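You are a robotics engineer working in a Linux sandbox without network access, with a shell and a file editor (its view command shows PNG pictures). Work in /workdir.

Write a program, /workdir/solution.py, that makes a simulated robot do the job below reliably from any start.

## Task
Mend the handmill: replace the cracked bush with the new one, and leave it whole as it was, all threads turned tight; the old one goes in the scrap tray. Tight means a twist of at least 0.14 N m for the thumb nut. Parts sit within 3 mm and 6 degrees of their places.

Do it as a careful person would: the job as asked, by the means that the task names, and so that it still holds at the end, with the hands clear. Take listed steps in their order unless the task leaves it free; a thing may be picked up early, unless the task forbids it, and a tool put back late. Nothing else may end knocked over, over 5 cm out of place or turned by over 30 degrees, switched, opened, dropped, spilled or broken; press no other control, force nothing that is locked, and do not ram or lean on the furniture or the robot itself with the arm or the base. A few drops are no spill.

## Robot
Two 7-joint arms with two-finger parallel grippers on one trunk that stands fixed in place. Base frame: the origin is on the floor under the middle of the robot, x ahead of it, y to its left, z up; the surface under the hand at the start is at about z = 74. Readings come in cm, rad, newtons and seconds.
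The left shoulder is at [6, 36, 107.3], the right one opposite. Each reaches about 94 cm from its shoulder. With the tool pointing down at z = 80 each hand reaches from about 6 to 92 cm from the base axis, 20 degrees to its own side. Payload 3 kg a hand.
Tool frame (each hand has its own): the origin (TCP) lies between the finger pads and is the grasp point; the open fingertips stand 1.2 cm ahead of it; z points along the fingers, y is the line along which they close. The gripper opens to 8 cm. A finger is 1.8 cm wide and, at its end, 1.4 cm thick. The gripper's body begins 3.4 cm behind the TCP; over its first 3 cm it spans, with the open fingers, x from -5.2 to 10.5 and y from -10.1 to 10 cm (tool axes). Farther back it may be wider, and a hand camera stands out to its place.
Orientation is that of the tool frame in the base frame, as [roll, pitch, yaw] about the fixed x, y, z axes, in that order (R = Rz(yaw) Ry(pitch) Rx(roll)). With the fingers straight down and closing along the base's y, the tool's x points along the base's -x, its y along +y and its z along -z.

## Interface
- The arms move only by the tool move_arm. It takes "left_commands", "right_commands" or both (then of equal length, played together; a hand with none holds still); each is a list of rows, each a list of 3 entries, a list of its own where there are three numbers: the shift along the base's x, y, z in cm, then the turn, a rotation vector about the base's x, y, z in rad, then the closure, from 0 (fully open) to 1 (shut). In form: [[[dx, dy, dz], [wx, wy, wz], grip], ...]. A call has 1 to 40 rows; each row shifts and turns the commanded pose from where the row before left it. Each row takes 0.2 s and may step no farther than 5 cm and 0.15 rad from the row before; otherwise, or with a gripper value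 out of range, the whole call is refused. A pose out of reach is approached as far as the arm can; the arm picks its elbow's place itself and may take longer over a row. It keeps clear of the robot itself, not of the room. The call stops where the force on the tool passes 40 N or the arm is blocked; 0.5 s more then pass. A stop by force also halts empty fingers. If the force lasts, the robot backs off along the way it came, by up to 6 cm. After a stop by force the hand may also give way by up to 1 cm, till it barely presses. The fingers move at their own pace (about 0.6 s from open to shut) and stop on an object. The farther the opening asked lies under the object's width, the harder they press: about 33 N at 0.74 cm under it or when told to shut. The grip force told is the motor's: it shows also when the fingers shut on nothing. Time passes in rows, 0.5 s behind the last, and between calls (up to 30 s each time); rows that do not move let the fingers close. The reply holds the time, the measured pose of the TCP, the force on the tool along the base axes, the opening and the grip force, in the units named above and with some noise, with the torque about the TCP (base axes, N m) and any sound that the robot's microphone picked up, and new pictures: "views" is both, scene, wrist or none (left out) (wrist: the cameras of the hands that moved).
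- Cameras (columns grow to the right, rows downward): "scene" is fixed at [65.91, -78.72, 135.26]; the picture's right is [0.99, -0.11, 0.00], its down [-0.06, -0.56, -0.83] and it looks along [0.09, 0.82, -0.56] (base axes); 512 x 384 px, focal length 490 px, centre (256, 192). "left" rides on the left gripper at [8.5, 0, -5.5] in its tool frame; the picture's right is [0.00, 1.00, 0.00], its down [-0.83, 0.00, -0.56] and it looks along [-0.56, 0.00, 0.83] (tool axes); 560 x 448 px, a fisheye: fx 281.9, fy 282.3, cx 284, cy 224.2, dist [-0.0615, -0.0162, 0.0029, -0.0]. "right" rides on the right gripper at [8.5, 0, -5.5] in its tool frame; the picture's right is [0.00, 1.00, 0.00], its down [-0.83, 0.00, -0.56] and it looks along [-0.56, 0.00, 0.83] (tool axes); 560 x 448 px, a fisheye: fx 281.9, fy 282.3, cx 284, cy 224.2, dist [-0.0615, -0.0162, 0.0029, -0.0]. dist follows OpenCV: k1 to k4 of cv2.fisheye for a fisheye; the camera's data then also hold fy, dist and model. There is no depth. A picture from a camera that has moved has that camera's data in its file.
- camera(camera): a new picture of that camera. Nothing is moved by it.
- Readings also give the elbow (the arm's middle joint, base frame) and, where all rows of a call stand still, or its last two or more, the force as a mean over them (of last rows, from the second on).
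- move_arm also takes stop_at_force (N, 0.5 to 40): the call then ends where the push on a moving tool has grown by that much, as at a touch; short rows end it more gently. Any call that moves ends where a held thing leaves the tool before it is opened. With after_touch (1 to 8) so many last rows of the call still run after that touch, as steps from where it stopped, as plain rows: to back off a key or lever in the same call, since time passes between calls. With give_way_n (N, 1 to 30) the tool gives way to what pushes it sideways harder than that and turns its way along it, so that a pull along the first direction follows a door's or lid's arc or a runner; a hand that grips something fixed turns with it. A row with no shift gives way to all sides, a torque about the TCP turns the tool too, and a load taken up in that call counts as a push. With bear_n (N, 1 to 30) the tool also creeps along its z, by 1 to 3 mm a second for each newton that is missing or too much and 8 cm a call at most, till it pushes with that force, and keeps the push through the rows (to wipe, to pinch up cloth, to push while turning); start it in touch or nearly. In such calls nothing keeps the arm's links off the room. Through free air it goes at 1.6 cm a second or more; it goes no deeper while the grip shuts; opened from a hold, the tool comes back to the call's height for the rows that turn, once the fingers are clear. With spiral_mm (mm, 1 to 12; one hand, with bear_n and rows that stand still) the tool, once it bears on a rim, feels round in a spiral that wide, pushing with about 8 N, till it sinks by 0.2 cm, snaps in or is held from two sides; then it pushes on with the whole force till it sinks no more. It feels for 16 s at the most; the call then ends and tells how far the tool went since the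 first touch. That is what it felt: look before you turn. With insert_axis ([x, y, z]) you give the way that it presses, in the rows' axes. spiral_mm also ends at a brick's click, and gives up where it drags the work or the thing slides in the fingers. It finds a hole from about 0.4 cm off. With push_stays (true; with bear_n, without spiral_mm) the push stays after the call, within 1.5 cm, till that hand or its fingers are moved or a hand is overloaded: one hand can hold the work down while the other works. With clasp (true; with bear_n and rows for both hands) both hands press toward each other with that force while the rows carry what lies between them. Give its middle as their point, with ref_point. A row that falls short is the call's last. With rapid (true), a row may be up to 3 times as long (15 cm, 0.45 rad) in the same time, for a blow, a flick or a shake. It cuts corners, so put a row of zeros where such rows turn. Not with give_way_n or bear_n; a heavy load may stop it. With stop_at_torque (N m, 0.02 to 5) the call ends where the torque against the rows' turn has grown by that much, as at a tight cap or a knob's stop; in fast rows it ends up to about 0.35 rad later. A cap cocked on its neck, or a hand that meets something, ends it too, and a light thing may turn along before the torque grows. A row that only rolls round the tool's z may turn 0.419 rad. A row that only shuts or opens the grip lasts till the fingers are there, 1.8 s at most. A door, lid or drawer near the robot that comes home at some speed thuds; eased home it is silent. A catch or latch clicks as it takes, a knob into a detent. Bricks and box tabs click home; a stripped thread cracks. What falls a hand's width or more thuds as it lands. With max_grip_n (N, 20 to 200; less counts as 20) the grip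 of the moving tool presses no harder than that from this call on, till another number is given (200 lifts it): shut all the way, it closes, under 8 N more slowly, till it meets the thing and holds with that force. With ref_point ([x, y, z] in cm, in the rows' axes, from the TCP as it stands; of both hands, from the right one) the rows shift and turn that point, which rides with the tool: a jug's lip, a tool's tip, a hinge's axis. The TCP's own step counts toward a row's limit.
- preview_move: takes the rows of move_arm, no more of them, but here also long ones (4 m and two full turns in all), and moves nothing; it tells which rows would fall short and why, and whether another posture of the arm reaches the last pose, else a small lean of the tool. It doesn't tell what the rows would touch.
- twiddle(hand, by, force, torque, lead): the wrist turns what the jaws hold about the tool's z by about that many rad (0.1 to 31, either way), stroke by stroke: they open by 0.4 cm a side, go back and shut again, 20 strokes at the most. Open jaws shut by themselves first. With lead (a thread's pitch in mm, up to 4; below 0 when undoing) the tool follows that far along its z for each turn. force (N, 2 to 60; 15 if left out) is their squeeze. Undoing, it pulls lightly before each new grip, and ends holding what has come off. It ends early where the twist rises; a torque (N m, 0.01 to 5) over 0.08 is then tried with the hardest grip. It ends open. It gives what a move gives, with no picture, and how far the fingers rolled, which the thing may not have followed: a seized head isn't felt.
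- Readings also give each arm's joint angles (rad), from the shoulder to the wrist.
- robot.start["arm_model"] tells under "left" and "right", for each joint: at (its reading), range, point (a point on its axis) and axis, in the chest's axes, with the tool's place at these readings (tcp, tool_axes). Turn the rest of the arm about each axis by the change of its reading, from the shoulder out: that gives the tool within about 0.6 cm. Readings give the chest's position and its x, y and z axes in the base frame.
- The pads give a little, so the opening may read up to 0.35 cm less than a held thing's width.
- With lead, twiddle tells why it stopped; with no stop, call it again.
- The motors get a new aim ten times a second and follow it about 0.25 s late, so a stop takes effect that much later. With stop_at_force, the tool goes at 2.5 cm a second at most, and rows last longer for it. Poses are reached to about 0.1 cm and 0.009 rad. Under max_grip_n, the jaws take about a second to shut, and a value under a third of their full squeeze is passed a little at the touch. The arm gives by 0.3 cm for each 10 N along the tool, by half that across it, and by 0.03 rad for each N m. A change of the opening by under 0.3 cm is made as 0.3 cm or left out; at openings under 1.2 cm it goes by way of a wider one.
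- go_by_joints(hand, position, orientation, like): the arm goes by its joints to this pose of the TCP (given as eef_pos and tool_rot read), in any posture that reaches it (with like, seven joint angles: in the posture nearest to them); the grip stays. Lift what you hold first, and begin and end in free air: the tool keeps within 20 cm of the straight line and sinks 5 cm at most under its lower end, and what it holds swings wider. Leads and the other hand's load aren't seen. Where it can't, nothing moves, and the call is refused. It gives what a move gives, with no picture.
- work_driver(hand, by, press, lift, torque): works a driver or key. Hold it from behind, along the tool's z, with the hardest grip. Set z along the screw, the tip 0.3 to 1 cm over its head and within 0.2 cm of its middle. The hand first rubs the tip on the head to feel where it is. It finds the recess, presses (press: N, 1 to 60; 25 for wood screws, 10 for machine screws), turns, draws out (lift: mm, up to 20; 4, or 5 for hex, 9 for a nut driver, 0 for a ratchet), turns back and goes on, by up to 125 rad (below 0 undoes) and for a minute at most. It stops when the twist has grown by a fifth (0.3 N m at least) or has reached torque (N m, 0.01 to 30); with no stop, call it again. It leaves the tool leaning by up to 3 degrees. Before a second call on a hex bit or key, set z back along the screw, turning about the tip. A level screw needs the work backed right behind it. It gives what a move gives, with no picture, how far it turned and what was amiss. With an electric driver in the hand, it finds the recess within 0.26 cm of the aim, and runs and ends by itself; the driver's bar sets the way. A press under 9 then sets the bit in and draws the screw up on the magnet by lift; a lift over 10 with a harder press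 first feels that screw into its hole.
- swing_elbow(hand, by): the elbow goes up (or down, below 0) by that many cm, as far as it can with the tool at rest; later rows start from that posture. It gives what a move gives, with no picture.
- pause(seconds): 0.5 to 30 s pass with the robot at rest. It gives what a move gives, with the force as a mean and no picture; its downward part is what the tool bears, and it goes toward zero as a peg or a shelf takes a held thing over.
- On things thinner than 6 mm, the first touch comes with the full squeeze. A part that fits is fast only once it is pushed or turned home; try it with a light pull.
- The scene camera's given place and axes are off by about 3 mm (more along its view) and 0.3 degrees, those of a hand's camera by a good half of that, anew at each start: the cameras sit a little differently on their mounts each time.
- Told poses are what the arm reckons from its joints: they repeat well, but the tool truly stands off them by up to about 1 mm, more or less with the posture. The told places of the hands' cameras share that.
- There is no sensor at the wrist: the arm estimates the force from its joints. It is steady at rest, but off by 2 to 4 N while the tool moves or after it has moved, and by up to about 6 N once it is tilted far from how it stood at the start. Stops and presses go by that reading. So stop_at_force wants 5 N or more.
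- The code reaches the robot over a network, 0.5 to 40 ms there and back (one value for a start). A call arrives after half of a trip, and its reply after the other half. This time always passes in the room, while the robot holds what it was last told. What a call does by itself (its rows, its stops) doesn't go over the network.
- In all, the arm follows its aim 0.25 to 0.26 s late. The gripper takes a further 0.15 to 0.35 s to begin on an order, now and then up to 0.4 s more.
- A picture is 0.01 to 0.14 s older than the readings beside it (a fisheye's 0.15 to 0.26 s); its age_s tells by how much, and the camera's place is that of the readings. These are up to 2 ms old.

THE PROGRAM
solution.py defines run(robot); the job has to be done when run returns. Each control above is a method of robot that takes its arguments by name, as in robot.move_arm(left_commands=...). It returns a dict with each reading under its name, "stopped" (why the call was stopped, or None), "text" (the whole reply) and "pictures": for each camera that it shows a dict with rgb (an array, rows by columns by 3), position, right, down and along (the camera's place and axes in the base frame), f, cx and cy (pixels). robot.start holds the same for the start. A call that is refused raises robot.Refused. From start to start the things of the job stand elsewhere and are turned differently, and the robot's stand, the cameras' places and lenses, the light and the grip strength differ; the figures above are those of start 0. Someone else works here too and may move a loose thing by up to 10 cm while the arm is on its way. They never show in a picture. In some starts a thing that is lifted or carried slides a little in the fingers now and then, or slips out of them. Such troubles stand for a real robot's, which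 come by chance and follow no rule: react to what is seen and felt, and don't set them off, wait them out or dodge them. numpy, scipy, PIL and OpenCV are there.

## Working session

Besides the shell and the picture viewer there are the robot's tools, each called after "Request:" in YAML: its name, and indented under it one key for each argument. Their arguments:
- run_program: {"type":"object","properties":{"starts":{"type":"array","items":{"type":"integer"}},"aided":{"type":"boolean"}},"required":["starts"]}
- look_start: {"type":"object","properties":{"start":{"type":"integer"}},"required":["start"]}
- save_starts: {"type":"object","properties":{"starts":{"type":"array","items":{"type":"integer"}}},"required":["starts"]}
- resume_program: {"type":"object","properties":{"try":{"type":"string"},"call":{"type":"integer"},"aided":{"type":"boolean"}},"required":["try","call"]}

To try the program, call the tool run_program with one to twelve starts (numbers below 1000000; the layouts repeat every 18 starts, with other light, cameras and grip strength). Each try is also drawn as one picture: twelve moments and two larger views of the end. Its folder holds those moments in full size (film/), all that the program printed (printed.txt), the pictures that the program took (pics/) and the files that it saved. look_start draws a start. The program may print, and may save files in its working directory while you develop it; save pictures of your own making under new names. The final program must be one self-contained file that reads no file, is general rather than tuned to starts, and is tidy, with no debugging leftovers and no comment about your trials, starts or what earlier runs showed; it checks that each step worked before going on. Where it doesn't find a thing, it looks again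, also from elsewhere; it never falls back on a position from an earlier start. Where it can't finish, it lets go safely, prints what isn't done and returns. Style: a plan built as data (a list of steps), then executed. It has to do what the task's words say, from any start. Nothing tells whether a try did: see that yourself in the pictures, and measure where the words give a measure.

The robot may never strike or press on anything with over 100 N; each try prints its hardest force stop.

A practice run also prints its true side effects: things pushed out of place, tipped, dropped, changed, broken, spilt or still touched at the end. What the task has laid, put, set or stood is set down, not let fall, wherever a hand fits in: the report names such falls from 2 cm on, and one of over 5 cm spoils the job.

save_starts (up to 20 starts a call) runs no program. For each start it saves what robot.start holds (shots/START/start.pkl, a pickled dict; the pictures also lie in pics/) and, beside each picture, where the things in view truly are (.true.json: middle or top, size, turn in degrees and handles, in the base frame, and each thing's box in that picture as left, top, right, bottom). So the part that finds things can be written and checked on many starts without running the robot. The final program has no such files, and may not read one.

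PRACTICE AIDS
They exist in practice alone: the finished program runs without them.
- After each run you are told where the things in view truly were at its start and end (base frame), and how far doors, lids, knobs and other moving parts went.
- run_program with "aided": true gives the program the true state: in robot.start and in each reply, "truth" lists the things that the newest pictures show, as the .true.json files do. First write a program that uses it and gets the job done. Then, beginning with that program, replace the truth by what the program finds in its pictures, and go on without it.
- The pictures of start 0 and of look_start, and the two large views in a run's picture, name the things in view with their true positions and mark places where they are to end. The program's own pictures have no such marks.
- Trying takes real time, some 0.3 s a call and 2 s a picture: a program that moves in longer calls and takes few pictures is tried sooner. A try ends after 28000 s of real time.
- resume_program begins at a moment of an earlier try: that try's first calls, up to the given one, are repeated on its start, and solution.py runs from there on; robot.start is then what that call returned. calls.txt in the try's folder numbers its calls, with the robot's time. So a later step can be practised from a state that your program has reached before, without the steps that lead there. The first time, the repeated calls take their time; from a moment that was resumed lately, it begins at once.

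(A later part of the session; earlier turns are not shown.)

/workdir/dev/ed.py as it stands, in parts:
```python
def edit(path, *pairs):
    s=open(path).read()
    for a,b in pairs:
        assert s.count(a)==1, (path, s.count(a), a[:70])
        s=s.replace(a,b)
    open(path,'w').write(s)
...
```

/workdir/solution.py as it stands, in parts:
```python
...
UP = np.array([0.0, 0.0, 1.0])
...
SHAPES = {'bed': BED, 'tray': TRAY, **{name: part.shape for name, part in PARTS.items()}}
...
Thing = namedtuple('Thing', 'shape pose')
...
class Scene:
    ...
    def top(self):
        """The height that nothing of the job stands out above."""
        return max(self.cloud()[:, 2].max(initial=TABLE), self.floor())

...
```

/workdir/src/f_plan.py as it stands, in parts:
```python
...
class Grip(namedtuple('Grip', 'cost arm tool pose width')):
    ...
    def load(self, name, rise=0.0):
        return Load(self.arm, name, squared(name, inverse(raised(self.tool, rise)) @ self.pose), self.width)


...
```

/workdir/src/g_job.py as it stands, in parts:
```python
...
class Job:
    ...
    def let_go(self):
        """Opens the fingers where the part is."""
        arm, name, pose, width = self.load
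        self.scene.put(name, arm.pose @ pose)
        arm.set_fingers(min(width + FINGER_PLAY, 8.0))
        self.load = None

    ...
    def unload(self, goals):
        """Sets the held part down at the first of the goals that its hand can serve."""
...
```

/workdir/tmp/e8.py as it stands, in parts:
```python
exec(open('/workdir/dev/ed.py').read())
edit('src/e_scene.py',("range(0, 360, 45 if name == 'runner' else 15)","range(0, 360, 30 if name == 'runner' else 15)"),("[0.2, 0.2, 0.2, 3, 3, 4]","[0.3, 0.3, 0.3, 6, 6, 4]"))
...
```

```bash
cd /workdir && cat src/e_scene.py src/f_plan.py
```

```text
# ---------------------------------------------------------------- what is known of the table

FAIR_FIT, GOOD_FIT, SURE_FIT = 0.45, 0.5, 0.65
NO_SHIFT = np.zeros((1, 3))
CLUTTER_HEIGHT = 28.0
CAMERA = np.array([8.5, 0.0, -5.5])
MOUNT_DOUBT = [0.15, 0.15, 0.25, 0.15, 0.15, 0.15]


def resting(shape, axes, place):
    """The pose of a shape that rests with these axes on a level surface, its middle over the place."""
    pose = frame(place - axes @ shape.middle, axes)
    return raised(pose, place[2] - shape.lowest(pose))


def settled(name, pose):
    """The pose that a part comes to rest in when it is let go on a level surface."""
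    shape, axis = SHAPES[name], pose[:3, 2]
    slant = min(PARTS[name].rests, key=lambda rest: abs(rest - lean(pose)))
    axes = turn_onto(axis, yawed(heading(axis)) @ turn([0, slant, 0]) @ UP) @ pose[:3, :3]
    return resting(shape, axes, np.array([*apply(pose, shape.middle)[:2], shape.lowest(pose)]))


def flipped(bush):
    """The same bush with its other end taken for its top."""
    return bush @ frame(BUSH.height * UP, turn([180, 0, 0]))


class Scene:
    """The table, and where the things on it were last seen. A part in a hand has no pose here."""

    def __init__(self):
        self.poses, self.missing, self.runner_yaw = {}, set(), None
        self.room = np.zeros(CELLS.shape[:2])
        self.fence = np.zeros((0, 3))

    def forget(self):
        self.poses, self.missing, self.runner_yaw = {}, set(), None

    def things(self, *but):
        return [Thing(SHAPES[name], pose) for name, pose in self.poses.items()
                if name not in but and name not in self.missing]

    def cloud(self, *but):
        return np.vstack([np.zeros((0, 3))] + [apply(pose, shape.skin) for shape, pose in self.things(*but)])

    def top(self):
        """The height that nothing of the job stands out above."""
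        return max(self.cloud()[:, 2].max(initial=TABLE), self.floor())

    def floor(self):
        """How low a hand may go: not among the things while a tall one is missing."""
        return TABLE + (PLATEAU + RUNNER.height + 2.0 if self.missing & {'bed', 'runner'} else 0.0)

    def on_axis(self, height, yaw=0.0):
        return frame(self.poses['bed'][:3, 3] + height * UP, yawed(yaw))

    def in_tray(self, points, margin):
        if 'tray' not in self.poses or 'tray' in self.missing:
            return np.zeros(np.shape(points)[:-1], bool)
        inside = np.abs(apply(inverse(self.poses['tray']), points)[..., :2]) < TRAY_BULK.solids[0].half[:2] - margin
        return inside.all(axis=-1)

    def place_of(self, name):
        """Where a part is: on the spindle, elsewhere on the mill, in the tray or on the table."""
        pose = self.poses[name]
        middle = apply(pose, SHAPES[name].middle)
        off_axis = level_distance(middle, self.poses['bed'][:3, 3])
        if off_axis < 0.6 and lean(pose) < 10:
            return 'spindle'
        if SHAPES[name].lowest(pose) > TABLE + 2.5 or off_axis < 9:
            return 'mill'
        return 'tray' if self.in_tray(middle, 0.5) else 'table'

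    def stack(self):
        return [name for name in PARTS if name in self.poses and self.place_of(name) == 'spindle']

    def ground(self, points):
        """The height above the table of what a small part would lie on at these places."""
        height = TRAY_FLOOR * self.in_tray(points, 0.0)
        off_axis = level_distance(points, self.poses['bed'][:3, 3])
        height = np.select([off_axis < 5.9, off_axis < 9.0], [PLATEAU, 4.2], height)
        if 'runner' in self.poses and 'runner' not in self.missing:
            runner = self.poses['runner'][:3, 3]
            height = np.where(level_distance(points, runner) < 5.4, runner[2] - TABLE + 4.2, height)
        return height

    def put(self, name, pose):
        """Notes a pose; what sits on the bed's spindle goes along with it."""
        if name == 'bed' and name in self.poses:
            for part in self.stack():
                self.poses[part] = pose @ inverse(self.poses['bed']) @ self.poses[part]
        self.poses[name] = pose
        self.missing.discard(name)

    def chart_table(self, views):
        charts = [Chart(view, 0.0, self.things()) for view in views]
        table = table_top(charts)
        taken = clutter(charts, table) if self.poses else np.zeros(table.shape, bool)
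        self.room = distances(taken | ~table)
        border = CELLS[taken & (distances(~taken) < 0.8)][::3]
        self.fence = np.vstack([border + height * UP for height in np.arange(0, CLUTTER_HEIGHT, 2.0)])

    def find_bed(self, views):
        places = dark_rounds([Chart(view, 4.5) for view in views], self.room > 6)
        if not places:
            return None
        return best_fit(BED, [frame(places[0])], views, grid(5, 0.3), [0.5, 0.5, 0, 0, 0, 0], (), reaches=(3, 2))[0]

    def fit_bed_and_mount(self, views):
        """Fits the bed and the mount that these views share; returns whether they show the bed.

        Each view alone sees the bed shifted by the mount's error, which gives the first guess of both.
        """
        mount, before, pose, others = views[0].mount, views[0].mount.copy(), self.poses['bed'], self.things('bed')
        shifts = np.vstack([grid(2.5, 0.25) + height * UP for height in np.arange(-0.9, 1.0, 0.3)])
        alone = [best_fit(BED, [pose], [view], shifts, [0.4, 0.4, 0.4, 0, 0, 0], others)[0] - pose for view in views]
        slopes = np.vstack([np.hstack([np.eye(3)[:, :2], -view.pose[:3, :3]]) for view in views])
        x, y, *error = np.linalg.lstsq(slopes, np.concatenate([shift[:3, 3] for shift in alone]), rcond=0.1)[0]
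        mount[:3] += error
        pose, share = fit(BED, frame([x, y, 0]) @ pose, views, [0.4, 0.4, 0, 0, 0, 0], others, MOUNT_DOUBT)
        if share > GOOD_FIT:
            self.put('bed', pose)
        else:
            mount[:] = before
        return share > GOOD_FIT

    def find_tray(self, views):
        patches = [red_patch(Chart(view, 1.5), self.room > 2) for view in views]
        patches = [patch for patch in patches if patch is not None]
        if not patches:
            return None
        pose, share = best_fit(TRAY, patches, views, grid(1.5, 0.3), [1, 1, 0, 0, 0, 8], self.things('tray'))
        return pose if share > 0.4 else None

    def turn_runner(self, pose, views, doubt):
        """The runner's pose from that of its round stone: finds which way its peg points."""
        guesses = [pose @ frame(axes=yawed(yaw)) for yaw in range(0, 360, 6)]
        return best_fit(RUNNER, guesses, views, NO_SHIFT, doubt, self.things('runner'), keep=4)

    def spots(self, views, name, near):
        """Places that show wood or brass where none is known to be; the plainest and nearest first."""
        height = self.ground(CELLS) + 1.5 if name != 'runner' else np.maximum(self.ground(CELLS), 4.8)
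        in_tray = self.in_tray(CELLS, 1.3)
        coloured = [Thing({RUNNER: RUNNER_WOOD, TRAY: TRAY_BULK}.get(shape, shape), pose)
                    for shape, pose in self.things(name) if shape is not BED]
        total, count = 0.0, 0
        for view in views:
            chart = Chart(view, height, self.things(name))
            behind = view.on_level(view.project(chart.points), TABLE).reshape(-1, 3)
            plain = distances(~view.shows(behind, coloured).reshape(in_tray.shape)) > 1.0
            usable = chart.open & (plain | in_tray) & (self.room[cell_of(behind)].reshape(plain.shape) > 2)
            total, count = total + ndimage.maximum_filter(warm_spots(chart, usable, in_tray), 3), count + usable
        merit = ndimage.gaussian_filter(total / np.maximum(count, 1), 1.0)
        merit *= np.minimum(self.room / 8, 1) / (1 + (level_distance(CELLS, near) / 45) ** 2)
        return [CELLS[cell] + height[cell] * UP for cell in peaks(merit, 0.02, 6, 8)]

    def identify(self, name, place, views):
        """How a part lies that the views show near the place: its pose and the share of its edges met."""
        part, others = PARTS[name], self.things(name)
        shape, reach, step = (RUNNER_STONE, 6.0, 0.35) if name == 'runner' else (part.shape, 1.8, 0.18)
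        off_axis = level_distance(place, self.poses['bed'][:3, 3])
        floors = {float(self.ground(place + shift)) for shift in grid(reach, reach)}
        floors |= {floor + 0.6 for floor in floors if floor > 1 and name != 'runner'}
        guesses = [resting(shape, yawed(yaw) @ turn([0, slant, 0]), np.array([*place[:2], TABLE + floor]))
                   for floor in floors for slant in part.rests + part.leans * (max(floors) > 1)
                   for yaw in (range(0, 360, 30 if name == 'runner' else 15) if slant % 180 else [0])]
        if off_axis < 4 + reach:
            guesses.append(self.on_axis(part.seat))
        doubt = [0.3, 0.3, 0.3, 10, 10, 0]
        pose, share = best_fit(shape, guesses, views, grid(reach, step), doubt, others, keep=8, reaches=(6, 4, 3, 2, 2))
        if shape is BUSH and lean(pose) > 90:
            pose = flipped(pose)
        return self.turn_runner(pose, views, [0.3, 0.3, 0.3, 6, 6, 4]) if name == 'runner' else (pose, share)

    def levelled(self, name, pose):
        """The pose set upright on what it stands on, where it nearly is so."""
        foot = pose[:3, 3]
        on_axis = level_distance(foot, self.poses['bed'][:3, 3]) < 0.6
        height = TABLE + (PARTS[name].seat if on_axis else self.ground(foot) * (name != 'runner'))
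        if lean(pose) < 6 and abs(foot[2] - height) < 0.3:
            return frame([*foot[:2], height], turn_onto(pose[:3, 2], UP) @ pose[:3, :3])
        return pose

    def measure(self, name, view, others=()):
        """The pose of a thing that is about where it was, and the share of its edges met."""
        pose = self.poses[name]
        slant = 0 if lean(pose) < 0.5 else 4
        doubt = [0.3, 0.3, 0.2 * bool(slant), slant, slant, 4 * (name in ('runner', 'tray'))]
        others = [*self.things(name), *others]
        pose, share = best_fit(SHAPES[name], [pose], [view], grid(1.0, 0.125), doubt, others)
        return pose, float(shows_tray(view, pose, others)) if name == 'tray' else share

    def is_credible(self, name, pose, views):
        """Whether the part is well seen, lies inside no other thing, and has its own colour."""
        middle, others = apply(pose, SHAPES[name].middle), self.things(name)
        if sum(len(outline(SHAPES[name], pose, view, others)[0]) for view in views) < 40:
            return False
        if level_distance(middle, self.poses['bed'][:3, 3]) > 2 and any(
                shape.distance(apply(inverse(at), [middle]))[0] < 0.3 for shape, at in others):
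            return False
        if name == 'runner':
            return True
        points = [points[view.shows(points, others)] for view in views for points in [middle + grid(0.9, 0.3)]]
        found = np.vstack([tones_at(view, shown) for view, shown in zip(views, points)])
        bright, red, _ = np.median(found, axis=0) if len(found) else np.zeros(3)
        return red > 0.06 and (name == 'thumb nut' or (bright - 4 * red < -1.55) == (name == 'cracked bush'))

    def free_spots(self, name, start, shoulders):
        """Places on the bare table to set a part down at: (cost, place), the best first."""
        places = CELLS[::4, ::4].reshape(-1, 3)
        room, radius = self.room[cell_of(places)], SHAPES[name].solids[0].half[0]
        cost = 0.5 * level_distance(places, start) + 1.5 * np.maximum(20 - room, 0) + 999 * (room < 9)
        for other, pose in self.poses.items():
            if other == name or (other in PARTS and self.place_of(other) != 'table'):
                continue
            reach = radius + SHAPES[other].solids[0].half[0] + 10 * (other in self.missing)
            rim = level_distance(places, pose[:3, 3]) - reach
            cost += 1.5 * np.maximum(12 - rim, 0) + 999 * (rim < 4)
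            if level_distance(start, pose[:3, 3]) > reach + 3:
                passing = np.min([level_distance(start + share * (places - start), pose[:3, 3])
                                  for share in np.linspace(0, 1, 12)], axis=0)
                cost += 3 * np.clip(reach + 3 - passing, 0, 5)
        for shoulder in shoulders:
            cost += 1.5 * np.maximum(np.abs(level_distance(places, shoulder) - 60) - 12, 0)
        chosen = []
        for i in np.argsort(cost)[:150]:
            if cost[i] < 999 and all(level_distance(places[i], place) > 5 for _, place in chosen):
                chosen.append((cost[i], places[i]))
        return chosen[:8]


# ---------------------------------------------------------------- choosing grips and ways

HOVER = 6.5
FINGER_PLAY = 1.4
MOST_TOOL_LEAN = 56.0
STROKE = 60.0
NUT_OPENING = 3.6
ROOM = 0.2

# Shifts of the tool, in its own frame, with which its pads may still meet on a part.
PAD_SHIFTS = np.array([(x, 0, z) for x in np.arange(-1.5, 1.6, 0.25) for z in np.arange(-1.6, 0.5, 0.2)])

# The leans that a part may be let go in at each goal, with their costs. Off upright, it tips as it will.
LEANS = {'spindle': {0: 0}, 'tray': {0: 0, 90: 5},
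         'table': {0: 0, 8: 15, 16: 40, 90: 200, 100: 215, 110: 240, **dict.fromkeys((40, 56, 72, 130, 155, 180), 400)}}

# pose: of the part in the tool's frame; width: of the part between the fingers.
Load = namedtuple('Load', 'arm name pose width')

# poses: that the tool has to go through; choice: a grip, a part's pose to set it down in, or a stroke's middle.
Way = namedtuple('Way', 'cost arm poses choice')


def squared(name, pose):
    """A part's pose in the tool's frame once the flat pads have centred it and turned it square to them."""
    held, axis = apply(pose, PARTS[name].grip if name == 'runner' else SHAPES[name].middle), pose[:3, 2]
    square = turn_onto(axis, axis * ([0, 1, 0] if abs(axis[1]) > 0.71 else [1, 0, 1]))
    return frame(held * [1, 0, 1], square) @ frame(-held) @ pose


class Grip(namedtuple('Grip', 'cost arm tool pose width')):
    """The tool's pose to shut the fingers in, on a part that lies in a pose."""

    def load(self, name, rise=0.0):
        return Load(self.arm, name, squared(name, inverse(raised(self.tool, rise)) @ self.pose), self.width)


def cheapest(option):
    return option[0]


def standing(pose):
    return lean(pose) < 6


class Planner:
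    """Chooses hand poses that are in reach and clear of what the scene holds."""

    def __init__(self, scene, arms):
        self.scene, self.arms = scene, arms

    def is_clear(self, arm, tool, gap, cloud, margin, load=None, floor=TABLE):
        return (arm.clearance(tool, gap, cloud, load, floor) >= margin
                and arm.clearance(raised(tool, 2.0), gap, self.scene.fence + 2.0 * UP) >= 1.5)

    def can_work(self, arm, tool, gap, cloud, rise):
        """Whether the hand can come down to the pose from so far above it."""
        return (arm.reaches(tool) and arm.reaches(backed(tool, rise), spare=0.2)
                and all(self.is_clear(arm, backed(tool, height), gap, cloud, ROOM) for height in (0, 1.5, 3.5, rise)))

    def route(self, arm, goal, load=None):
        """Poses that lead to the goal: with a load as low as the things allow, without one above them all."""
        cloud = self.scene.cloud()
        if load:
            step, margin, floor, gap, cargo = 2.5, 1.1, self.scene.floor(), load.width, Thing(SHAPES[load.name], load.pose)
        else:
            step, margin, floor, gap, cargo = 4.0, 1.6, self.scene.top(), arm.opening, None
        straight = [arm.aim, *arm.way(arm.aim, goal, step)]
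        inward = unit((arm.shoulder - straight[len(straight) // 2][:3, 3]) * [1, 1, 0])
        for bow in (0, 8, 16, 28):
            poses = [frame(bow * math.sin(math.pi * i / (len(straight) - 1)) * inward) @ pose
                     for i, pose in enumerate(straight)]
            lifts = [next((lift for lift in np.arange(0, 30, 0.7)
                           if self.is_clear(arm, raised(pose, lift), gap, cloud, margin, cargo, floor)), None)
                     for pose in poses]
            if None in lifts:
                continue
            heights = np.array([pose[2, 3] for pose in poses]) + lifts
            for _ in range(len(poses) ** 2):
                heights[1:-1] = np.maximum(heights[1:-1], (heights[:-2] + heights[2:]) / 2)
            poses = [raised(pose, height - pose[2, 3]) for pose, height in zip(poses, heights)]
            if all(arm.reaches(pose, spare=0.0) for pose in poses[1:-1]):
                stops = [arm.aim, poses[0], *poses, poses[-1], goal]
                return [pose for a, b in itertools.pairwise(stops) for pose in arm.way(a, b, step + 0.8, 8.2)]
        raise Trouble('there is no clear way for the %s hand' % arm.side)

    def lookout(self, point, arms, unlike=(), apart=38.0):
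        """A hand and a pose to see the point from, from another side than the views before."""
        cloud, options = self.scene.cloud(), []
        for arm, swing, tilt, back in itertools.product(arms, range(-180, 180, 30), (0, -15, 15, -30, 30),
                                                        (8, 12, 17, 23, 28)):
            axes = down(heading(point - arm.shoulder) + swing, tilt)
            tool = frame(point - back * axes[:, 2], axes)
            cost = back + 0.3 * abs(tilt) + 0.02 * abs(swing) + 0.05 * np.linalg.norm(arm.aim[:3, 3] - point)
            options.append((cost + arm.distrust, arm, tool))
        for _, arm, tool in sorted(options, key=cheapest):
            eye = apply(tool, CAMERA)
            front = point + 0.5 * UP + unit(eye - point)
            if (arm.reaches(tool)
                    and all(angle_between(eye - point, view.pose[:3, 3] - point) > apart for view in unlike)
                    and not any(shape.hides(apply(inverse(pose), eye), apply(inverse(pose), [front]))[0]
                                for shape, pose in self.scene.things())
                    and self.is_clear(arm, tool, 8.0, cloud, 3.0, floor=self.scene.floor())):
                return arm, tool
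        return None

    def grips(self, arm, name):
        """The ways to take a part as it lies, before reach and room are asked."""
        part, pose = PARTS[name], self.scene.poses[name]
        on_end = abs(lean(pose) - 90) > 55
        for pose in [pose] if on_end or part.shape is not BUSH else [pose, flipped(pose)]:
            axis = pose[:3, 2]
            if on_end:
                point = apply(pose, part.grip) if axis[2] > 0 else apply(pose, part.shape.middle) + 0.4 * UP
                base = turn_onto(UP * np.sign(axis[2]), axis) if lean(pose) % 179 > 4 else np.eye(3)
                base, yaws = base @ yawed(heading(pose[:3, 0])), range(0, 360, 15)
            else:
                point, yaws = apply(pose, part.shape.middle), range(0, 360, 90)
                base = turn_onto(towards(heading(axis)), axis) @ yawed(heading(axis))
            for yaw, (skew, roll), tilt in itertools.product(yaws, self.askews(name, on_end), range(-100, 101, 4)):
                across = not on_end and yaw % 180 == 90
                axes = yawed(skew) @ base @ down(yaw, tilt, roll)
                slant = math.degrees(math.acos(np.clip(-axes[2, 2], -1, 1)))
                if slant > (44 if name == 'runner' else MOST_TOOL_LEAN) or (across and abs(skew) + abs(roll) > 20):
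                    continue
                tool = frame(point + (0.8 * axis if part.shape is BUSH and not on_end and not across else 0), axes)
                cost = slant * (1.4 if axes[2, 0] < 0 else 1.0) + 0.03 * abs(arm.twist(tool) - 45 * arm.sign)
                cost += 8 * across + 3 * abs(skew) + 4 * abs(roll)
                if name == 'runner':
                    # Its weight turns the runner between the pads unless they close along the peg's offset.
                    lever = abs(math.cos(math.radians(yaw)))
                    cost += 10 * lever + 150 * max(lever - 0.5, 0)
                yield Grip(cost, arm, tool, pose, part.shape.height if across else part.width)

    def askews(self, name, on_end):
        """The skews and rolls by which the fingers may stand off square to a part, which then gives way."""
        if name == 'runner' or self.scene.place_of(name) == 'spindle':
            return [(0, 0)]
        skews = [] if on_end else [20, 40, 60, 80] if name == 'thumb nut' else [20]
        return [(0, 0)] + [(side * skew, side * roll) for side in (1, -1)
                           for skew, roll in [(0, 12), (0, 24)] + [(skew, 0) for skew in skews]]

    def fitted(self, grip, name, cloud):
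        """The grip, shifted as little as makes room for the hand; None if it then wouldn't hold."""
        tool, gap = grip.tool, grip.width + FINGER_PLAY
        hand, axis = hand_shape(round(gap, 1)), grip.pose[:3, 2] @ tool[:3, :3]
        slack = 0.0 if standing(grip.pose) else 0.2 * SHAPES[name].height
        pinched = np.multiply.outer([-slack, 0, slack], axis)[:, None] - PAD_SHIFTS
        holds = (np.abs(pinched[..., ::2] - [0, 0.25]) < [0.65, 0.76]).all(axis=2).any(axis=0)
        shifts = PAD_SHIFTS[holds & (hand.lowest(tool) + PAD_SHIFTS @ tool[2, :3] > TABLE + ROOM)]
        near = apply(inverse(tool), cloud)
        near = near[np.abs(near[:, 0]) < 14]
        apart = hand.distance(near)
        for point in near[np.argsort(apart)[:60:6]]:
            shifts = shifts[hand.distance(point - shifts) > ROOM]
        near = near[apart < 2.5]
        costs = np.linalg.norm(shifts * [20, 0, 10], axis=1)
        roomy = (i for i in np.argsort(costs) if hand.distance(near - shifts[i]).min(initial=9) > ROOM)
        for i in itertools.islice(roomy, 3):
            shifted = tool @ frame(shifts[i])
            if self.can_work(grip.arm, shifted, gap, cloud, self.rise(name, self.scene.place_of(name))):
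                return grip._replace(cost=grip.cost + costs[i], tool=shifted)
        return None

    @staticmethod
    def rise(name, place):
        """How far above its grip a part is clear of the spindle, and well seen."""
        return max(HOVER, SPINDLE_TIP + 1.9 - PARTS[name].seat) if place == 'spindle' else HOVER

    @staticmethod
    def stances(load, goal):
        """The leans that the hand could let a part go in at the goal: (cost, lean, the part's axes)."""
        shape, hand = SHAPES[load.name], hand_shape(round(load.width + FINGER_PLAY, 1))
        axis = down(0) @ load.pose[:3, 2]
        hinge = unit(np.cross(axis, UP)) if abs(axis[2]) < 0.9999 else np.array([0.0, 1.0, 0.0])
        ground = PARTS[load.name].seat * (goal == 'spindle')
        for slant, cost in LEANS['spindle' if load.name == 'runner' else goal if goal in LEANS else 'table'].items():
            axes = turn((angle_between(axis, UP) - slant) * hinge) @ down(0) @ load.pose[:3, :3]
            tool = resting(shape, axes, ground * UP) @ inverse(load.pose)
            if angle_between(tool[:3, 2], -UP) <= MOST_TOOL_LEAN and hand.lowest(tool) > 0.2:
                yield cost, slant, axes

    def settings(self, load, goal, start):
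        """The poses a part could be set down in at the goal: (cost, pose)."""
        part, scene, arm = PARTS[load.name], self.scene, load.arm
        if goal == 'spindle':
            spots = [(0.0, scene.on_axis(part.seat)[:3, 3])]
        elif goal == 'tray':
            spots = [(abs(x), apply(scene.poses['tray'], [x, 0, TRAY_FLOOR])) for x in (0, 2, -2)]
        else:
            spots = scene.free_spots(load.name, start, [a.shoulder for a in self.arms if a is arm or goal == 'middle'])
        for (penalty, slant, axes), (cost, place) in itertools.product(list(self.stances(load, goal))[:3], spots):
            outward = heading(place - arm.shoulder)
            best, weight, swings = outward, 0.03, np.arange(-180, 180, 15)
            if load.name == 'runner' and goal == 'spindle':
                best, swings = scene.runner_yaw - heading(axes[:, 0]), [0]
            elif 30 < slant < 150 and goal != 'tray':
                # A lying part is easiest to stand up when its top faces the shoulder.
                best, weight = outward + 180 - heading(axes[:, 2]), 0.3
            for swing in swings:
                yield cost + penalty + weight * abs(swing), resting(part.shape, yawed(best + swing) @ axes, place)

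    def placings(self, load, goal, start):
        """The ways to set a held part down at the goal, the best first."""
        cloud, rise = self.scene.cloud(load.name), self.rise(load.name, goal)
        for cost, pose in sorted(self.settings(load, goal, start), key=cheapest):
            tool = pose @ inverse(load.pose)
            if self.can_work(load.arm, tool, load.width + FINGER_PLAY, cloud, rise):
                yield Way(cost, load.arm, [raised(tool, HOVER), tool], pose)

    def transfers(self, name, goal):
        """The ways for one hand to take a part to the goal, the best first."""
        start, cloud = self.scene.poses[name][:3, 3], self.scene.cloud(name)
        at_spindle = 'spindle' in (goal, self.scene.place_of(name))
        options, found, placings = [], [], {}
        for grip in (grip for arm in self.arms for grip in self.grips(arm, name) if arm.reaches(grip.tool)):
            grip = grip._replace(cost=grip.cost + at_spindle * grip.arm.distrust)
            stance = next(self.stances(grip.load(name, rise=0.5), goal), None)
            if stance:
                options.append((grip.cost + stance[0], grip))
        for _, grip in sorted(options, key=cheapest):
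            grip = self.fitted(grip, name, cloud)
            if grip is None:
                continue
            load = grip.load(name)
            alike = (grip.arm.side, *np.round(load.pose[:3, 0 if name == 'runner' else 2:], 1).ravel())
            if alike not in placings:
                placings[alike] = next(self.placings(load, goal, start), None)
            if placings[alike]:
                found.append((grip.cost + placings[alike].cost, grip))
            if len(found) >= 10:
                break
        for cost, grip in sorted(found, key=cheapest):
            for placing in itertools.islice(self.placings(grip.load(name), goal, start), 1):
                yield Way(cost, grip.arm, [backed(grip.tool, HOVER), grip.tool, *placing.poses], grip)

    def wrenches(self):
        """The ways to turn the nut clear of the peg, the best first."""
        point = apply(self.scene.on_axis(THREAD_START), PARTS['thumb nut'].grip)
        peg, cloud = heading(self.scene.poses['runner'][:3, 0]), self.scene.cloud('thumb nut')
        options = [(abs(tilt) + 3 * abs(roll) + 0.01 * abs(swing) + arm.distrust, arm,
                    frame(point, down(peg + swing, tilt, roll)))
                   for arm, swing, tilt, roll in itertools.product(
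                       self.arms, range(-180, 180, 5), range(-24, 25, 4), (0, -2, 2, -4, 4, -6, 6))]
        for cost, arm, tool in sorted(options, key=cheapest):
            stroke = [spun(tool, share * STROKE) for share in (-0.5, -0.25, 0, 0.25, 0.5)]
            if (all(arm.reaches(pose, spare=0.5) for pose in stroke)
                    and all(self.is_clear(arm, pose, NUT_OPENING, cloud, 0.3) for pose in stroke)
                    and self.can_work(arm, tool, NUT_OPENING + 0.6, cloud, HOVER)):
                yield Way(cost, arm, stroke, tool)
```

```bash
cd /workdir && sed -n 1,330p src/g_job.py
```

```text
# ---------------------------------------------------------------- the work

STATIONS = [(56, 22, 111, 0), (70, 12, 106, -25), (52, 8, 104, 30)]
PROBES = sorted(grid(0.46, 0.15), key=lambda shift: math.hypot(shift[0], 1.3 * shift[1]))
TIGHT = 0.14
TRIES = 8


class Job:
    def __init__(self, robot):
        self.arms = [Arm(robot, 'left'), Arm(robot, 'right')]
        self.scene = Scene()
        self.planner = Planner(self.scene, self.arms)
        self.load = None
        self.astray, self.unmoved, self.detour = set(), set(), []

    # moving

    def make_way(self, arm):
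        """Takes the other hand out of this one's way, and eases this arm if it is wound up."""
        for other in self.arms:
            if other is not arm and not other.is_home:
                self.go_home(other)
        if arm.winding > 1.3 and not self.load:
            self.go_home(arm)

    def go_home(self, arm):
        try:
            self.fly(arm, arm.home, None)
        except Trouble:
            arm.go(raised(arm.aim, max(self.scene.top() + 12.0 - arm.aim[2, 3], 0.0)))
            if arm.pose[2, 3] > self.scene.top() + 8.0:
                arm.unwind()
            if not arm.is_home:
                raise
        if arm.winding > 0.55:
            arm.unwind()

    def choose(self, ways):
        """The first way whose poses its arm says it can go through, or None."""
        for way in itertools.islice(ways, 30):
            self.make_way(way.arm)
            if way.arm.previews_well(way.poses):
                return way
        return None

    def travel(self, arm, goal, opening=None):
        """Takes a hand to a pose through free air."""
        self.make_way(arm)
        self.fly(arm, goal, opening)

    def fly(self, arm, goal, opening):
        load = self.load if self.load and self.load.arm is arm else None
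        stopped = arm.follow(self.planner.route(arm, goal, load))
        self.check_load()
        if stopped:
            raise Trouble('the %s hand was stopped on its way: %s' % (arm.side, stopped))
        if opening is not None and opening != arm.opening:
            arm.set_fingers(opening)

    def hover(self, arm, tool, opening, name):
        """Brings the open hand above a part, after a look from above all things; returns a close picture."""
        height = max(HOVER, self.scene.top() + 3.0 - tool[2, 3])
        self.travel(arm, raised(backed(tool, HOVER), height - HOVER), opening)
        view = arm.look()
        self.confirm_neighbours(view, name)
        if height > HOVER + 2.0:
            arm.go(backed(tool, HOVER), step=2.5)
            view = arm.look()
        return view

    def come_down(self, arm, tool):
        """Brings the open hand down around a part, feeling its way for the last of it."""
        arm.go(backed(tool, arm.aim[2, 3] - tool[2, 3]))
        if arm.go(backed(tool, 4.5), step=1.5) or arm.go(tool, step=0.5, stop_at_force=10):
            arm.go(backed(arm.aim, 4.0), step=0.5, stop_at_force=20)
            raise Trouble('the %s hand met something on its way down' % arm.side)
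        arm.settle(tool)

    # looking

    def overview(self, station):
        views = []
        for arm in self.arms:
            x, y, z, yaw = station
            self.travel(arm, frame([x, y * arm.sign, z], down(yaw * arm.sign)), opening=8.0)
            views.append(arm.look())
        return views

    def look_at(self, point, arms, count, unlike=()):
        """Up to so many pictures of a point from different sides."""
        views = []
        while len(views) < count:
            taken = [*unlike, *views]
            option = self.planner.lookout(point, arms, taken) or self.planner.lookout(point, arms, taken, apart=18.0)
            if option is None:
                break
            self.travel(*option, opening=8.0)
            views.append(option[0].look())
        return views

    def cargo(self):
        return [Thing(SHAPES[self.load.name], self.load.arm.pose @ self.load.pose)] if self.load else []

    def lose(self, name):
        self.scene.missing.add(name)
        raise Trouble('the %s is not where it was' % name)

    def confirm(self, name, view):
        """Measures a thing anew where it is thought to be; returns how it has shifted."""
        before = self.scene.poses[name]
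        pose, share = self.scene.measure(name, view, self.cargo())
        if share > GOOD_FIT:
            self.scene.put(name, pose)
        elif name not in self.unmoved:
            self.lose(name)
        return self.scene.poses[name] @ inverse(before)

    def confirm_neighbours(self, view, *but):
        """Makes sure that the things near the hand are still where they were."""
        scene = self.scene
        for name, pose in scene.poses.items():
            if name in (*but, *scene.missing, *self.unmoved) or (name in PARTS and scene.place_of(name) != 'table'):
                continue
            shown = len(outline(SHAPES[name], pose, view, [*scene.things(name), *self.cargo()])[0])
            if (level_distance(pose[:3, 3], view.hand.pose[:3, 3]) < 24 and shown > 0.6 * len(SHAPES[name].fixed_edges)
                    and scene.measure(name, view, self.cargo())[1] < 0.25):
                self.lose(name)

    def inspect(self, name, place):
        """Looks closely at a place; yields the share and the pose of what may be the part there.

        A sighting that doesn't satisfy is looked at from further sides; if they agree, their shares add up.
        """
        scene = self.scene
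        views = self.look_at(place, self.arms, 2)
        if not views:
            return
        spots = scene.spots(views, name, place)
        nearest = next((spot for spot in spots if level_distance(spot, place) < 5), place)
        for spot in [nearest] + [spot for spot in spots[:1] if 5 < level_distance(spot, place) < 16]:
            pose, share = scene.identify(name, spot, views)
            if share < FAIR_FIT or not scene.is_credible(name, pose, views):
                continue
            yield share, pose
            middle = apply(pose, SHAPES[name].middle)
            if further := self.look_at(middle, self.arms, 2, unlike=views):
                again, more = scene.identify(name, middle, further)
                if more > FAIR_FIT and np.linalg.norm(apply(again, SHAPES[name].middle) - middle) < 0.6:
                    yield share + more, again if more > share else pose

    def sightings(self, name, near, views):
        """Inspects what the views show close by, then the place itself, then the table farther and farther."""
        tried = []
        for station, reach in zip([None, *STATIONS], (32, 45, 60, 90)):
            views = self.overview(station) if station else views
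            places = [place for place in (self.scene.spots(views, name, near) if views else [])
                      if level_distance(place, near) < reach
                      and min(level_distance(place, arm.shoulder) for arm in self.arms) < 98
                      and all(level_distance(place, other) > 2 for other in tried)][:3]
            tried += places
            for place in places + [near + 1.5 * UP] * (station is None):
                yield from self.inspect(name, place)

    def find_part(self, name, near, views):
        """Finds a part: the first thing that surely is it, or else the likeliest."""
        best = (GOOD_FIT, None)
        for sighting in self.sightings(name, near, views):
            best = max(best, sighting, key=lambda found: found[0])
            if best[0] > SURE_FIT:
                break
        if best[1] is None:
            raise Trouble('the %s is nowhere to be seen' % name)
        self.scene.put(name, self.scene.levelled(name, best[1]))

    def search(self, name):
        """Looks for a thing around the place it was last seen at, then all over the table."""
        last = np.array([*self.scene.poses[name][:2, 3], TABLE])
        last = last + self.scene.ground(last) * UP
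        views = self.look_at(last + 10 * UP, self.arms, 2)
        if name in PARTS:
            return self.find_part(name, last, views)
        find = self.find_mill if name == 'bed' else self.find_tray
        if not (views and find(views)) and not any(find(self.overview(station)) for station in STATIONS):
            raise Trouble('the %s is nowhere to be seen' % name)

    def find_tray(self, views):
        pose = self.scene.find_tray(views)
        if pose is not None:
            self.scene.put('tray', pose)
        return pose is not None

    def find_mill(self, views):
        """Finds the bed in the views and measures it from close by, with the runner if that is on it."""
        scene = self.scene
        pose = scene.find_bed(views)
        if pose is None:
            return False
        scene.put('bed', pose)
        scene.missing.add('bed')
        close = self.measure_bed(min(self.arms, key=lambda arm: level_distance(arm.shoulder, pose[:3, 3])))
        if close and 'runner' in scene.stack():
            runner, share = scene.turn_runner(scene.on_axis(PLATEAU), close, [0, 0, 0, 0, 0, 4])
            if share > GOOD_FIT:
                scene.put('runner', runner)
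                scene.runner_yaw = heading(runner[:3, 0])
        return bool(close)

    def measure_bed(self, arm):
        """Measures the bed from three sides, and with it how the hand's camera sits on its mount.

        Returns the pictures, or None if they don't show the bed.
        """
        views = self.look_at(self.scene.on_axis(12.5)[:3, 3], [arm], 3)
        if not (views and self.scene.fit_bed_and_mount(views)):
            return None
        arm.distrust = 0.0
        return views

    def calibrate(self, arm):
        if not self.measure_bed(arm):
            arm.distrust *= 4
            self.lose('bed')

    # holding

    def check_load(self):
        """Raises if the part that was held has left the fingers."""
        load = self.load
        if load and load.arm.gap < 1.3:
            self.load = None
            self.scene.poses[load.name] = load.arm.pose @ load.pose
            self.scene.missing.add(load.name)
            self.astray.add(load.name)
            raise Trouble('the %s slipped out of the fingers' % load.name)

    def measure_load(self):
        """Measures how the part sits in the fingers, where it may have slid; returns the picture."""
        arm, name = self.load.arm, self.load.name
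        view = arm.look()
        self.check_load()
        pose, doubt = arm.pose @ self.load.pose, [0.3, 0.3, 0.3, 3, 3, 3 * (name == 'runner')]
        across = unit(np.cross(arm.pose[:3, 1], UP))
        slides = np.array([z * UP + x * across for z in np.arange(-3.0, 0.61, 0.12) for x in np.arange(-0.48, 0.49, 0.12)])
        best, share = best_fit(SHAPES[name], [pose], [view], slides, doubt, self.scene.things())
        if share < 0.7:
            pitched = [arm.pose @ frame(axes=turn([0, pitch, 0])) @ self.load.pose for pitch in range(-30, 31, 6)]
            other = best_fit(SHAPES[name], pitched, [view], slides, doubt, self.scene.things())
            best, share = other if other[1] > share + 0.05 else (best, share)
        if share > 0.45:
            self.load = self.load._replace(pose=inverse(arm.pose) @ best)
        return view

    def take_hold(self, arm, name, width):
        """Shuts the fingers on a part, which centres it between them."""
        arm.set_fingers(0.0)
        if abs(arm.gap - width) > 0.75:
            arm.set_fingers(width + FINGER_PLAY)
            self.lose(name)
        self.unmoved.discard(name)
        pose = squared(name, inverse(arm.pose) @ self.scene.poses.pop(name))
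        self.load = Load(arm, name, pose, max(width, arm.gap))

    def pick(self, name, grip):
        scene, arm = self.scene, grip.arm
        scene.put(name, grip.pose)
        place = scene.place_of(name)
        view = self.hover(arm, grip.tool, grip.width + FINGER_PLAY, 'bed' if place == 'spindle' else name)
        shift = self.confirm('bed', view) if place == 'spindle' else self.confirm(name, view)
        if place == 'spindle' and name == 'runner':
            shift = self.confirm(name, view) @ shift
        self.come_down(arm, shift @ grip.tool)
        self.take_hold(arm, name, grip.width)
        if place in ('spindle', 'mill'):
            rise = SPINDLE_TIP + 0.5 - PARTS[name].seat - PARTS[name].mouth if place == 'spindle' else 2.5
            stuck = arm.feel(rise, force=25, step=0.5)
            self.check_load()
            if stuck:
                self.let_go()
                scene.missing.add(name)
                raise Trouble('the %s is caught on the mill' % name)

    def let_go(self):
        """Opens the fingers where the part is."""
        arm, name, pose, width = self.load
        self.scene.put(name, arm.pose @ pose)
        arm.set_fingers(min(width + FINGER_PLAY, 8.0))
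        self.load = None

    def load_above(self, target):
        """How far the held part's lowest point is above where it is in the target pose."""
        shape = SHAPES[self.load.name]
        return shape.lowest(self.load.arm.pose @ self.load.pose) - shape.lowest(target)

    def lower(self, target):
        """Lowers the held part until it rests where it is meant to."""
        arm, tool = self.load.arm, target @ inverse(self.load.pose)
        arm.go(raised(tool, arm.aim[2, 3] - tool[2, 3]), step=1.0)
        for _ in range(4):
            above = self.load_above(target)
            touched = above > 1.7 and arm.feel(1.5 - above, step=0.5) or arm.feel(-min(above, 1.5) - 1.0)
            self.check_load()
            if touched and self.load_above(target) > 0.3:
                self.measure_load()
            if touched and self.load_above(target) < 0.6:
                return
        raise Trouble('the %s does not come to rest' % self.load.name)

    def slip_over_spindle(self, target):
        """Lowers the held part onto the spindle; where it lands on the tip, tries again a little aside."""
        arm, part = self.load.arm, PARTS[self.load.name]
        start, mouth = SPINDLE_TIP + 0.5 - part.mouth - part.seat, part.mouth * UP
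        for probe in PROBES:
            tool = target @ inverse(self.load.pose)
            if not arm.reaches(raised(tool, start), spare=0.3):
                tool = frame(apply(target, mouth) - apply(arm.aim @ self.load.pose, mouth)) @ arm.aim
            tool = raised(frame(yawed(heading(tool[:3, 1]) - 90) @ probe) @ tool, start)
            arm.go(raised(tool, max(arm.aim[2, 3] - tool[2, 3], 0)), step=1.0)
            arm.go(tool, step=0.5, stop_at_force=7)
            self.check_load()
            arm.settle(tool, apply(self.load.pose, mouth))
            above = start
            for force in (7.0, 13.0):
                arm.feel(-above - 0.15, force)
                self.check_load()
                self.measure_load()
                above = (arm.pose @ self.load.pose - target)[2, 3]
                if above < 0.25 or (above < start - 1.5 and self.load_above(target) < 0.6):
```

```bash
cd /workdir && sed -n 331,700p src/g_job.py
```

```text
                    return
                if above > start - 0.9:
                    break
            arm.feel(start - above, force=25, step=0.5)
            self.check_load()
        raise Trouble('the %s does not go onto the spindle' % self.load.name)

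    def put_down(self, goal, target):
        scene, (arm, name, _, _) = self.scene, self.load
        rise = self.planner.rise(name, goal) if goal == 'spindle' else 4.0
        self.travel(arm, raised(target @ inverse(self.load.pose), 3.0 if name == 'thumb nut' else rise))
        view = self.measure_load()
        holder = {'spindle': 'bed', 'tray': 'tray'}.get(goal)
        if holder:
            target = self.confirm(holder, view) @ target
        self.confirm_neighbours(view, holder)
        (self.slip_over_spindle if goal == 'spindle' else self.lower)(target)
        self.let_go()
        self.astray.discard(name)
        scene.put(name, settled(name, target))
        if arm.go(raised(arm.aim, HOVER), step=1.5):
            raise Trouble('the %s hand was held back' % arm.side)
        self.confirm(name, arm.look())

    def unload(self, goals):
        """Sets the held part down at the first of the goals that its hand can serve."""
        arm = self.load.arm
        for goal in dict.fromkeys(goals):
            way = self.choose(self.planner.placings(self.load, goal, arm.pose[:3, 3]))
            if way and (goal != 'spindle' or arm.calibrated):
                return self.put_down(goal, way.choice)
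        raise Trouble('there is no place to set the %s down' % self.load.name)

    # turning the nut

    def at_nut(self):
        """Brings a hand's open fingers around the nut; returns the hand and its pose there."""
        while (way := self.choose(self.planner.wrenches())) and not way.arm.calibrated:
            self.calibrate(way.arm)
        if way is None:
            raise Trouble('no hand can turn the nut')
        arm, tool = way.arm, way.choice
        view = self.hover(arm, tool, NUT_OPENING + 0.6, 'bed')
        tool = self.confirm('bed', view) @ tool
        self.confirm('runner', view)
        self.come_down(arm, tool)
        return arm, arm.aim

    def strokes_between(self, height):
        """How many strokes the nut is away from this height on the thread."""
        return int(abs(self.scene.poses['thumb nut'][2, 3] - TABLE - height) / PITCH * 360 / STROKE)

    def strokes(self, arm, middle, sense, count, push=0.0):
        """Turns the nut by so many strokes, anticlockwise for sense 1, pushing it down by so much."""
        swing = 20.5 if lean(middle) > 179.5 and not push else 8.0
        first, last = spun(middle, -sense * STROKE / 2), spun(middle, sense * STROKE / 2)
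        pushed = [raised(first, -push)] if push else []
        forth = [first, *pushed, *arm.way(raised(first, -push), raised(last, -push), swing=swing)]
        back = [forth[-1], *arm.way(forth[-1], first, swing=swing)]
        for done in range(0, count, 4):
            poses = [arm.aim, *arm.way(arm.aim, first), *forth]
            openings = [NUT_OPENING] * (len(poses) - len(forth)) + [0.0] * len(forth)
            more = min(count - done, 4) - 1
            openings += ([NUT_OPENING] * len(back) + [0.0] * len(forth)) * more
            if arm.follow(poses + (back + forth) * more, openings) or abs(arm.gap - PARTS['thumb nut'].width) > 0.4:
                arm.set_fingers(NUT_OPENING + 0.6)
                self.lose('thumb nut')

    @staticmethod
    def comes_off(arm):
        """Pulls lightly at the nut, and goes on lifting if it follows."""
        start, before = arm.aim, arm.pose[2, 3]
        arm.go(raised(start, 0.3), step=0.1)
        if arm.pose[2, 3] - before > 0.15 and not arm.feel(1.0, step=0.15):
            return True
        arm.go(start, step=0.2)
        return False

    @staticmethod
    def slow_stroke(arm, middle, opening):
        """A tightening stroke in short steps; returns the gaps and the twists read after them."""
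        arm.set_fingers(NUT_OPENING)
        arm.go(spun(middle, STROKE / 2))
        arm.set_fingers(opening)
        readings = []
        for angle in np.linspace(STROKE / 2, -STROKE / 2, 9)[1:]:
            arm.go(spun(middle, angle), swing=4.0)
            readings.append((arm.gap, arm.reading('ft_torque')[2]))
        return np.transpose(readings)

    def is_tight(self, arm, middle):
        """A tight nut stands while the pads ride over its knurl, and bears more than the twist asked."""
        gaps, twists = self.slow_stroke(arm, middle, 0.0)
        if (gaps - np.minimum.accumulate(gaps)).max() < 0.035:
            return False
        _, idle = self.slow_stroke(arm, middle, NUT_OPENING)
        return np.mean(twists - idle) > TIGHT

    def nut_height(self, arm):
        """Lets go of the nut and measures how far it stands above its seat."""
        scene = self.scene
        arm.set_fingers(NUT_OPENING + 0.6)
        arm.go(raised(arm.aim, HOVER), step=1.5)
        view = arm.look()
        self.confirm('bed', view)
        pose, share = best_fit(NUT, [scene.on_axis(NUT_SEAT)], [view], np.outer(np.arange(-0.3, 1.6, 0.1), UP),
                               [0.02, 0.02, 0.3, 0, 0, 0], scene.things('thumb nut'))
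        if share < GOOD_FIT:
            self.lose('thumb nut')
        scene.put('thumb nut', pose)
        return pose[2, 3] - TABLE - NUT_SEAT

    # the steps

    def take_stock(self):
        scene = self.scene
        for station in STATIONS:
            scene.forget()
            views = self.overview(station)
            scene.chart_table(views)
            bed = scene.find_bed(views)
            if bed is None or not self.find_tray(views):
                continue
            scene.put('bed', bed)
            for name, height in (('cracked bush', PLATEAU), ('runner', PLATEAU), ('thumb nut', NUT_SEAT)):
                scene.put(name, scene.on_axis(height))
            scene.chart_table(views)
            if self.find_mill(views) and scene.runner_yaw is not None:
                return self.find_part('new bush', bed[:3, 3], views)
        scene.forget()
        raise Trouble('the mill or the tray is nowhere to be seen')

    def unscrew(self):
        name = 'thumb nut'
        if self.load or self.scene.place_of(name) != 'spindle':
            return
        arm, middle = self.at_nut()
        self.strokes(arm, middle, 1, self.strokes_between(THREAD_START) - 6)
        for _ in range(16):
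            self.strokes(arm, middle, 1, 3)
            held = inverse(arm.pose) @ self.scene.on_axis(THREAD_START)
            if self.comes_off(arm):
                del self.scene.poses[name]
                self.load = Load(arm, name, held, PARTS[name].width)
                return self.check_load()
        self.nut_height(arm)
        raise Trouble('the thumb nut does not come off')

    def is_at(self, name, goal):
        scene = self.scene
        if self.load or scene.place_of(name) != goal:
            return False
        pose = scene.poses[name]
        if goal == 'spindle':
            askew = name == 'runner' and abs(wrap(heading(pose[:3, 0]) - scene.runner_yaw)) > 4
            return standing(pose) and pose[2, 3] - TABLE < PARTS[name].seat + 0.3 and not askew
        return goal == 'tray' or standing(pose)

    def bring(self, name, goal):
        """Takes a part to the goal: by way of the table where it must be stood up or change hands.

        A part that has merely fallen into its place is taken up again and set down properly.
        """
        scene = self.scene
        for _ in range(6):
            there = self.is_at(name, goal)
            if there and name not in self.astray:
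                return
            stages = [goal] if there else list(dict.fromkeys([goal, 'middle', 'table']))
            if not self.load:
                if goal == 'spindle' and lean(scene.poses[name]) > 35:
                    stages = ['table']
                while stages and not (way := self.choose(self.planner.transfers(name, stages[0]))):
                    del stages[0]
                if not way:
                    return None if there else self.out_of_reach(name)
                if 'spindle' in (stages[0], scene.place_of(name)) and not way.arm.calibrated:
                    self.calibrate(way.arm)
                    continue
                self.pick(name, way.choice)
            self.unload([*stages, 'table'])
        raise Trouble('the %s does not stay where it is put' % name)

    def out_of_reach(self, name):
        """Gives up on a part for now. If the runner may be in the way, plans to lift that off for a while."""
        scene, stack = self.scene, self.scene.stack()
        beside = level_distance(scene.poses[name][:3, 3], scene.poses['bed'][:3, 3]) < 15
        if beside and 'runner' in stack and name not in stack and not self.detour:
            self.astray.add(name)
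            self.detour = [('runner', 'table'), (name, 'table')] + [('runner', 'spindle')] * ('new bush' in stack)
        scene.missing.add(name)
        raise Trouble('no hand can take the %s' % name)

    def screw_tight(self):
        self.bring('thumb nut', 'spindle')
        arm, middle = self.at_nut()
        self.strokes(arm, middle, -1, 3, push=0.12)
        self.strokes(arm, middle, -1, self.strokes_between(NUT_SEAT) - 7)
        for _ in range(10):
            if self.is_tight(arm, middle):
                break
            self.strokes(arm, middle, -1, 2)
        else:
            self.nut_height(arm)
            raise Trouble('the thumb nut does not get tight')
        if self.nut_height(arm) > 0.25:
            raise Trouble('the thumb nut is tight above its seat')

    def withdraw(self):
        for arm in self.arms:
            self.go_home(arm)

    # getting over troubles

    def recover(self):
        """Finds again what has been lost, with both hands free. What was only hard to see is noted as unmoved."""
        scene = self.scene
        if scene.missing and self.load:
            self.unload(['table'])
        for name in SHAPES:
            if name in scene.missing and name in scene.poses:
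                before = scene.poses[name]
                self.unmoved.discard(name)
                self.search(name)
                if name not in self.astray and np.linalg.norm((scene.poses[name] - before)[:3, 3]) < 0.7:
                    self.unmoved.add(name)
        while self.detour:
            self.bring(*self.detour[0])
            del self.detour[0]

    def attempt(self, action, arguments):
        self.unmoved.clear()
        for _ in range(TRIES):
            try:
                self.recover()
                action(self, *arguments)
                return True
            except Trouble as trouble:
                print('   ', trouble)
        return False

    def give_up(self):
        for way_out in (lambda: self.load and self.unload(['table']), lambda: self.load and self.let_go(), self.withdraw):
            try:
                way_out()
            except Trouble as trouble:
                print('   ', trouble)


PLAN = [
    ('find the mill, the tray and the new bush', Job.take_stock),
    ('unscrew the thumb nut', Job.unscrew),
    ('lay the thumb nut aside', Job.bring, 'thumb nut', 'table'),
    ('lift off the runner', Job.bring, 'runner', 'table'),
    ('put the cracked bush in the scrap tray', Job.bring, 'cracked bush', 'tray'),
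    ('put the new bush on the spindle', Job.bring, 'new bush', 'spindle'),
    ('put the runner back', Job.bring, 'runner', 'spindle'),
    ('put the thumb nut back and turn it tight', Job.screw_tight),
    ('take the hands away', Job.withdraw),
]


def run(robot):
    job = Job(robot)
    for index, (title, action, *arguments) in enumerate(PLAN):
        print(title)
        if not job.attempt(action, arguments):
            job.give_up()
            print('Not done:', '; '.join(step[0] for step in PLAN[index:]))
            return
    print('Done: the handmill is mended.')
```

```bash
cd /workdir && cat > tmp/e_tidy.py <<'EOF'
exec(open('dev/ed.py').read())
edit('src/f_plan.py', ("""            step, margin, floor, gap, cargo = 2.5, 1.1, self.scene.floor(), load.width, Thing(SHAPES[load.name], load.pose)
        else:
            step, margin, floor, gap, cargo = 4.0, 1.6, self.scene.top(), arm.opening, None
""", """            step, margin, floor, gap = 2.5, 1.1, self.scene.floor(), load.width
        else:
            step, margin, floor, gap = 4.0, 1.6, self.scene.top(), arm.opening
        cargo = Thing(SHAPES[load.name], load.pose) if load else None
"""))
edit('src/g_job.py', ("""        slides = np.array([z * UP + x * across for z in np.arange(-3.0, 0.61, 0.12) for x in np.arange(-0.48, 0.49, 0.12)])
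""", """        slides = np.array([z * UP + x * across for z in np.arange(-3.0, 0.61, 0.12)
                           for x in np.arange(-0.48, 0.49, 0.12)])
"""), ("""        for way_out in (lambda: self.load and self.unload(['table']), lambda: self.load and self.let_go(), self.withdraw):
            try:
""", """        \"\"\"Sets down what is held, or else opens the fingers, and takes the hands away.\"\"\"
        ways_out = (lambda: self.load and self.unload(['table']), lambda: self.load and self.let_go(), self.withdraw)
        for way_out in ways_out:
            try:
"""))
EOF
python3 tmp/e_tidy.py && ./build.sh && awk 'length>120' solution.py | wc -l && grep -n -i -E "truth|open\(|pickle|trial|start [0-9]|aided" solution.py; (python3 -m pyflakes solution.py 2>/dev/null || echo no pyflakes); md5sum solution.py
```

```text
1791 solution.py
0
351:    def pixels(trial, seen):
352:        mount[:] = trial[6:]
353:        moved = nudged(shape, pose, trial)
no pyflakes
f9ca11a0115dd5623aff7a3190c86d6b  solution.py
```

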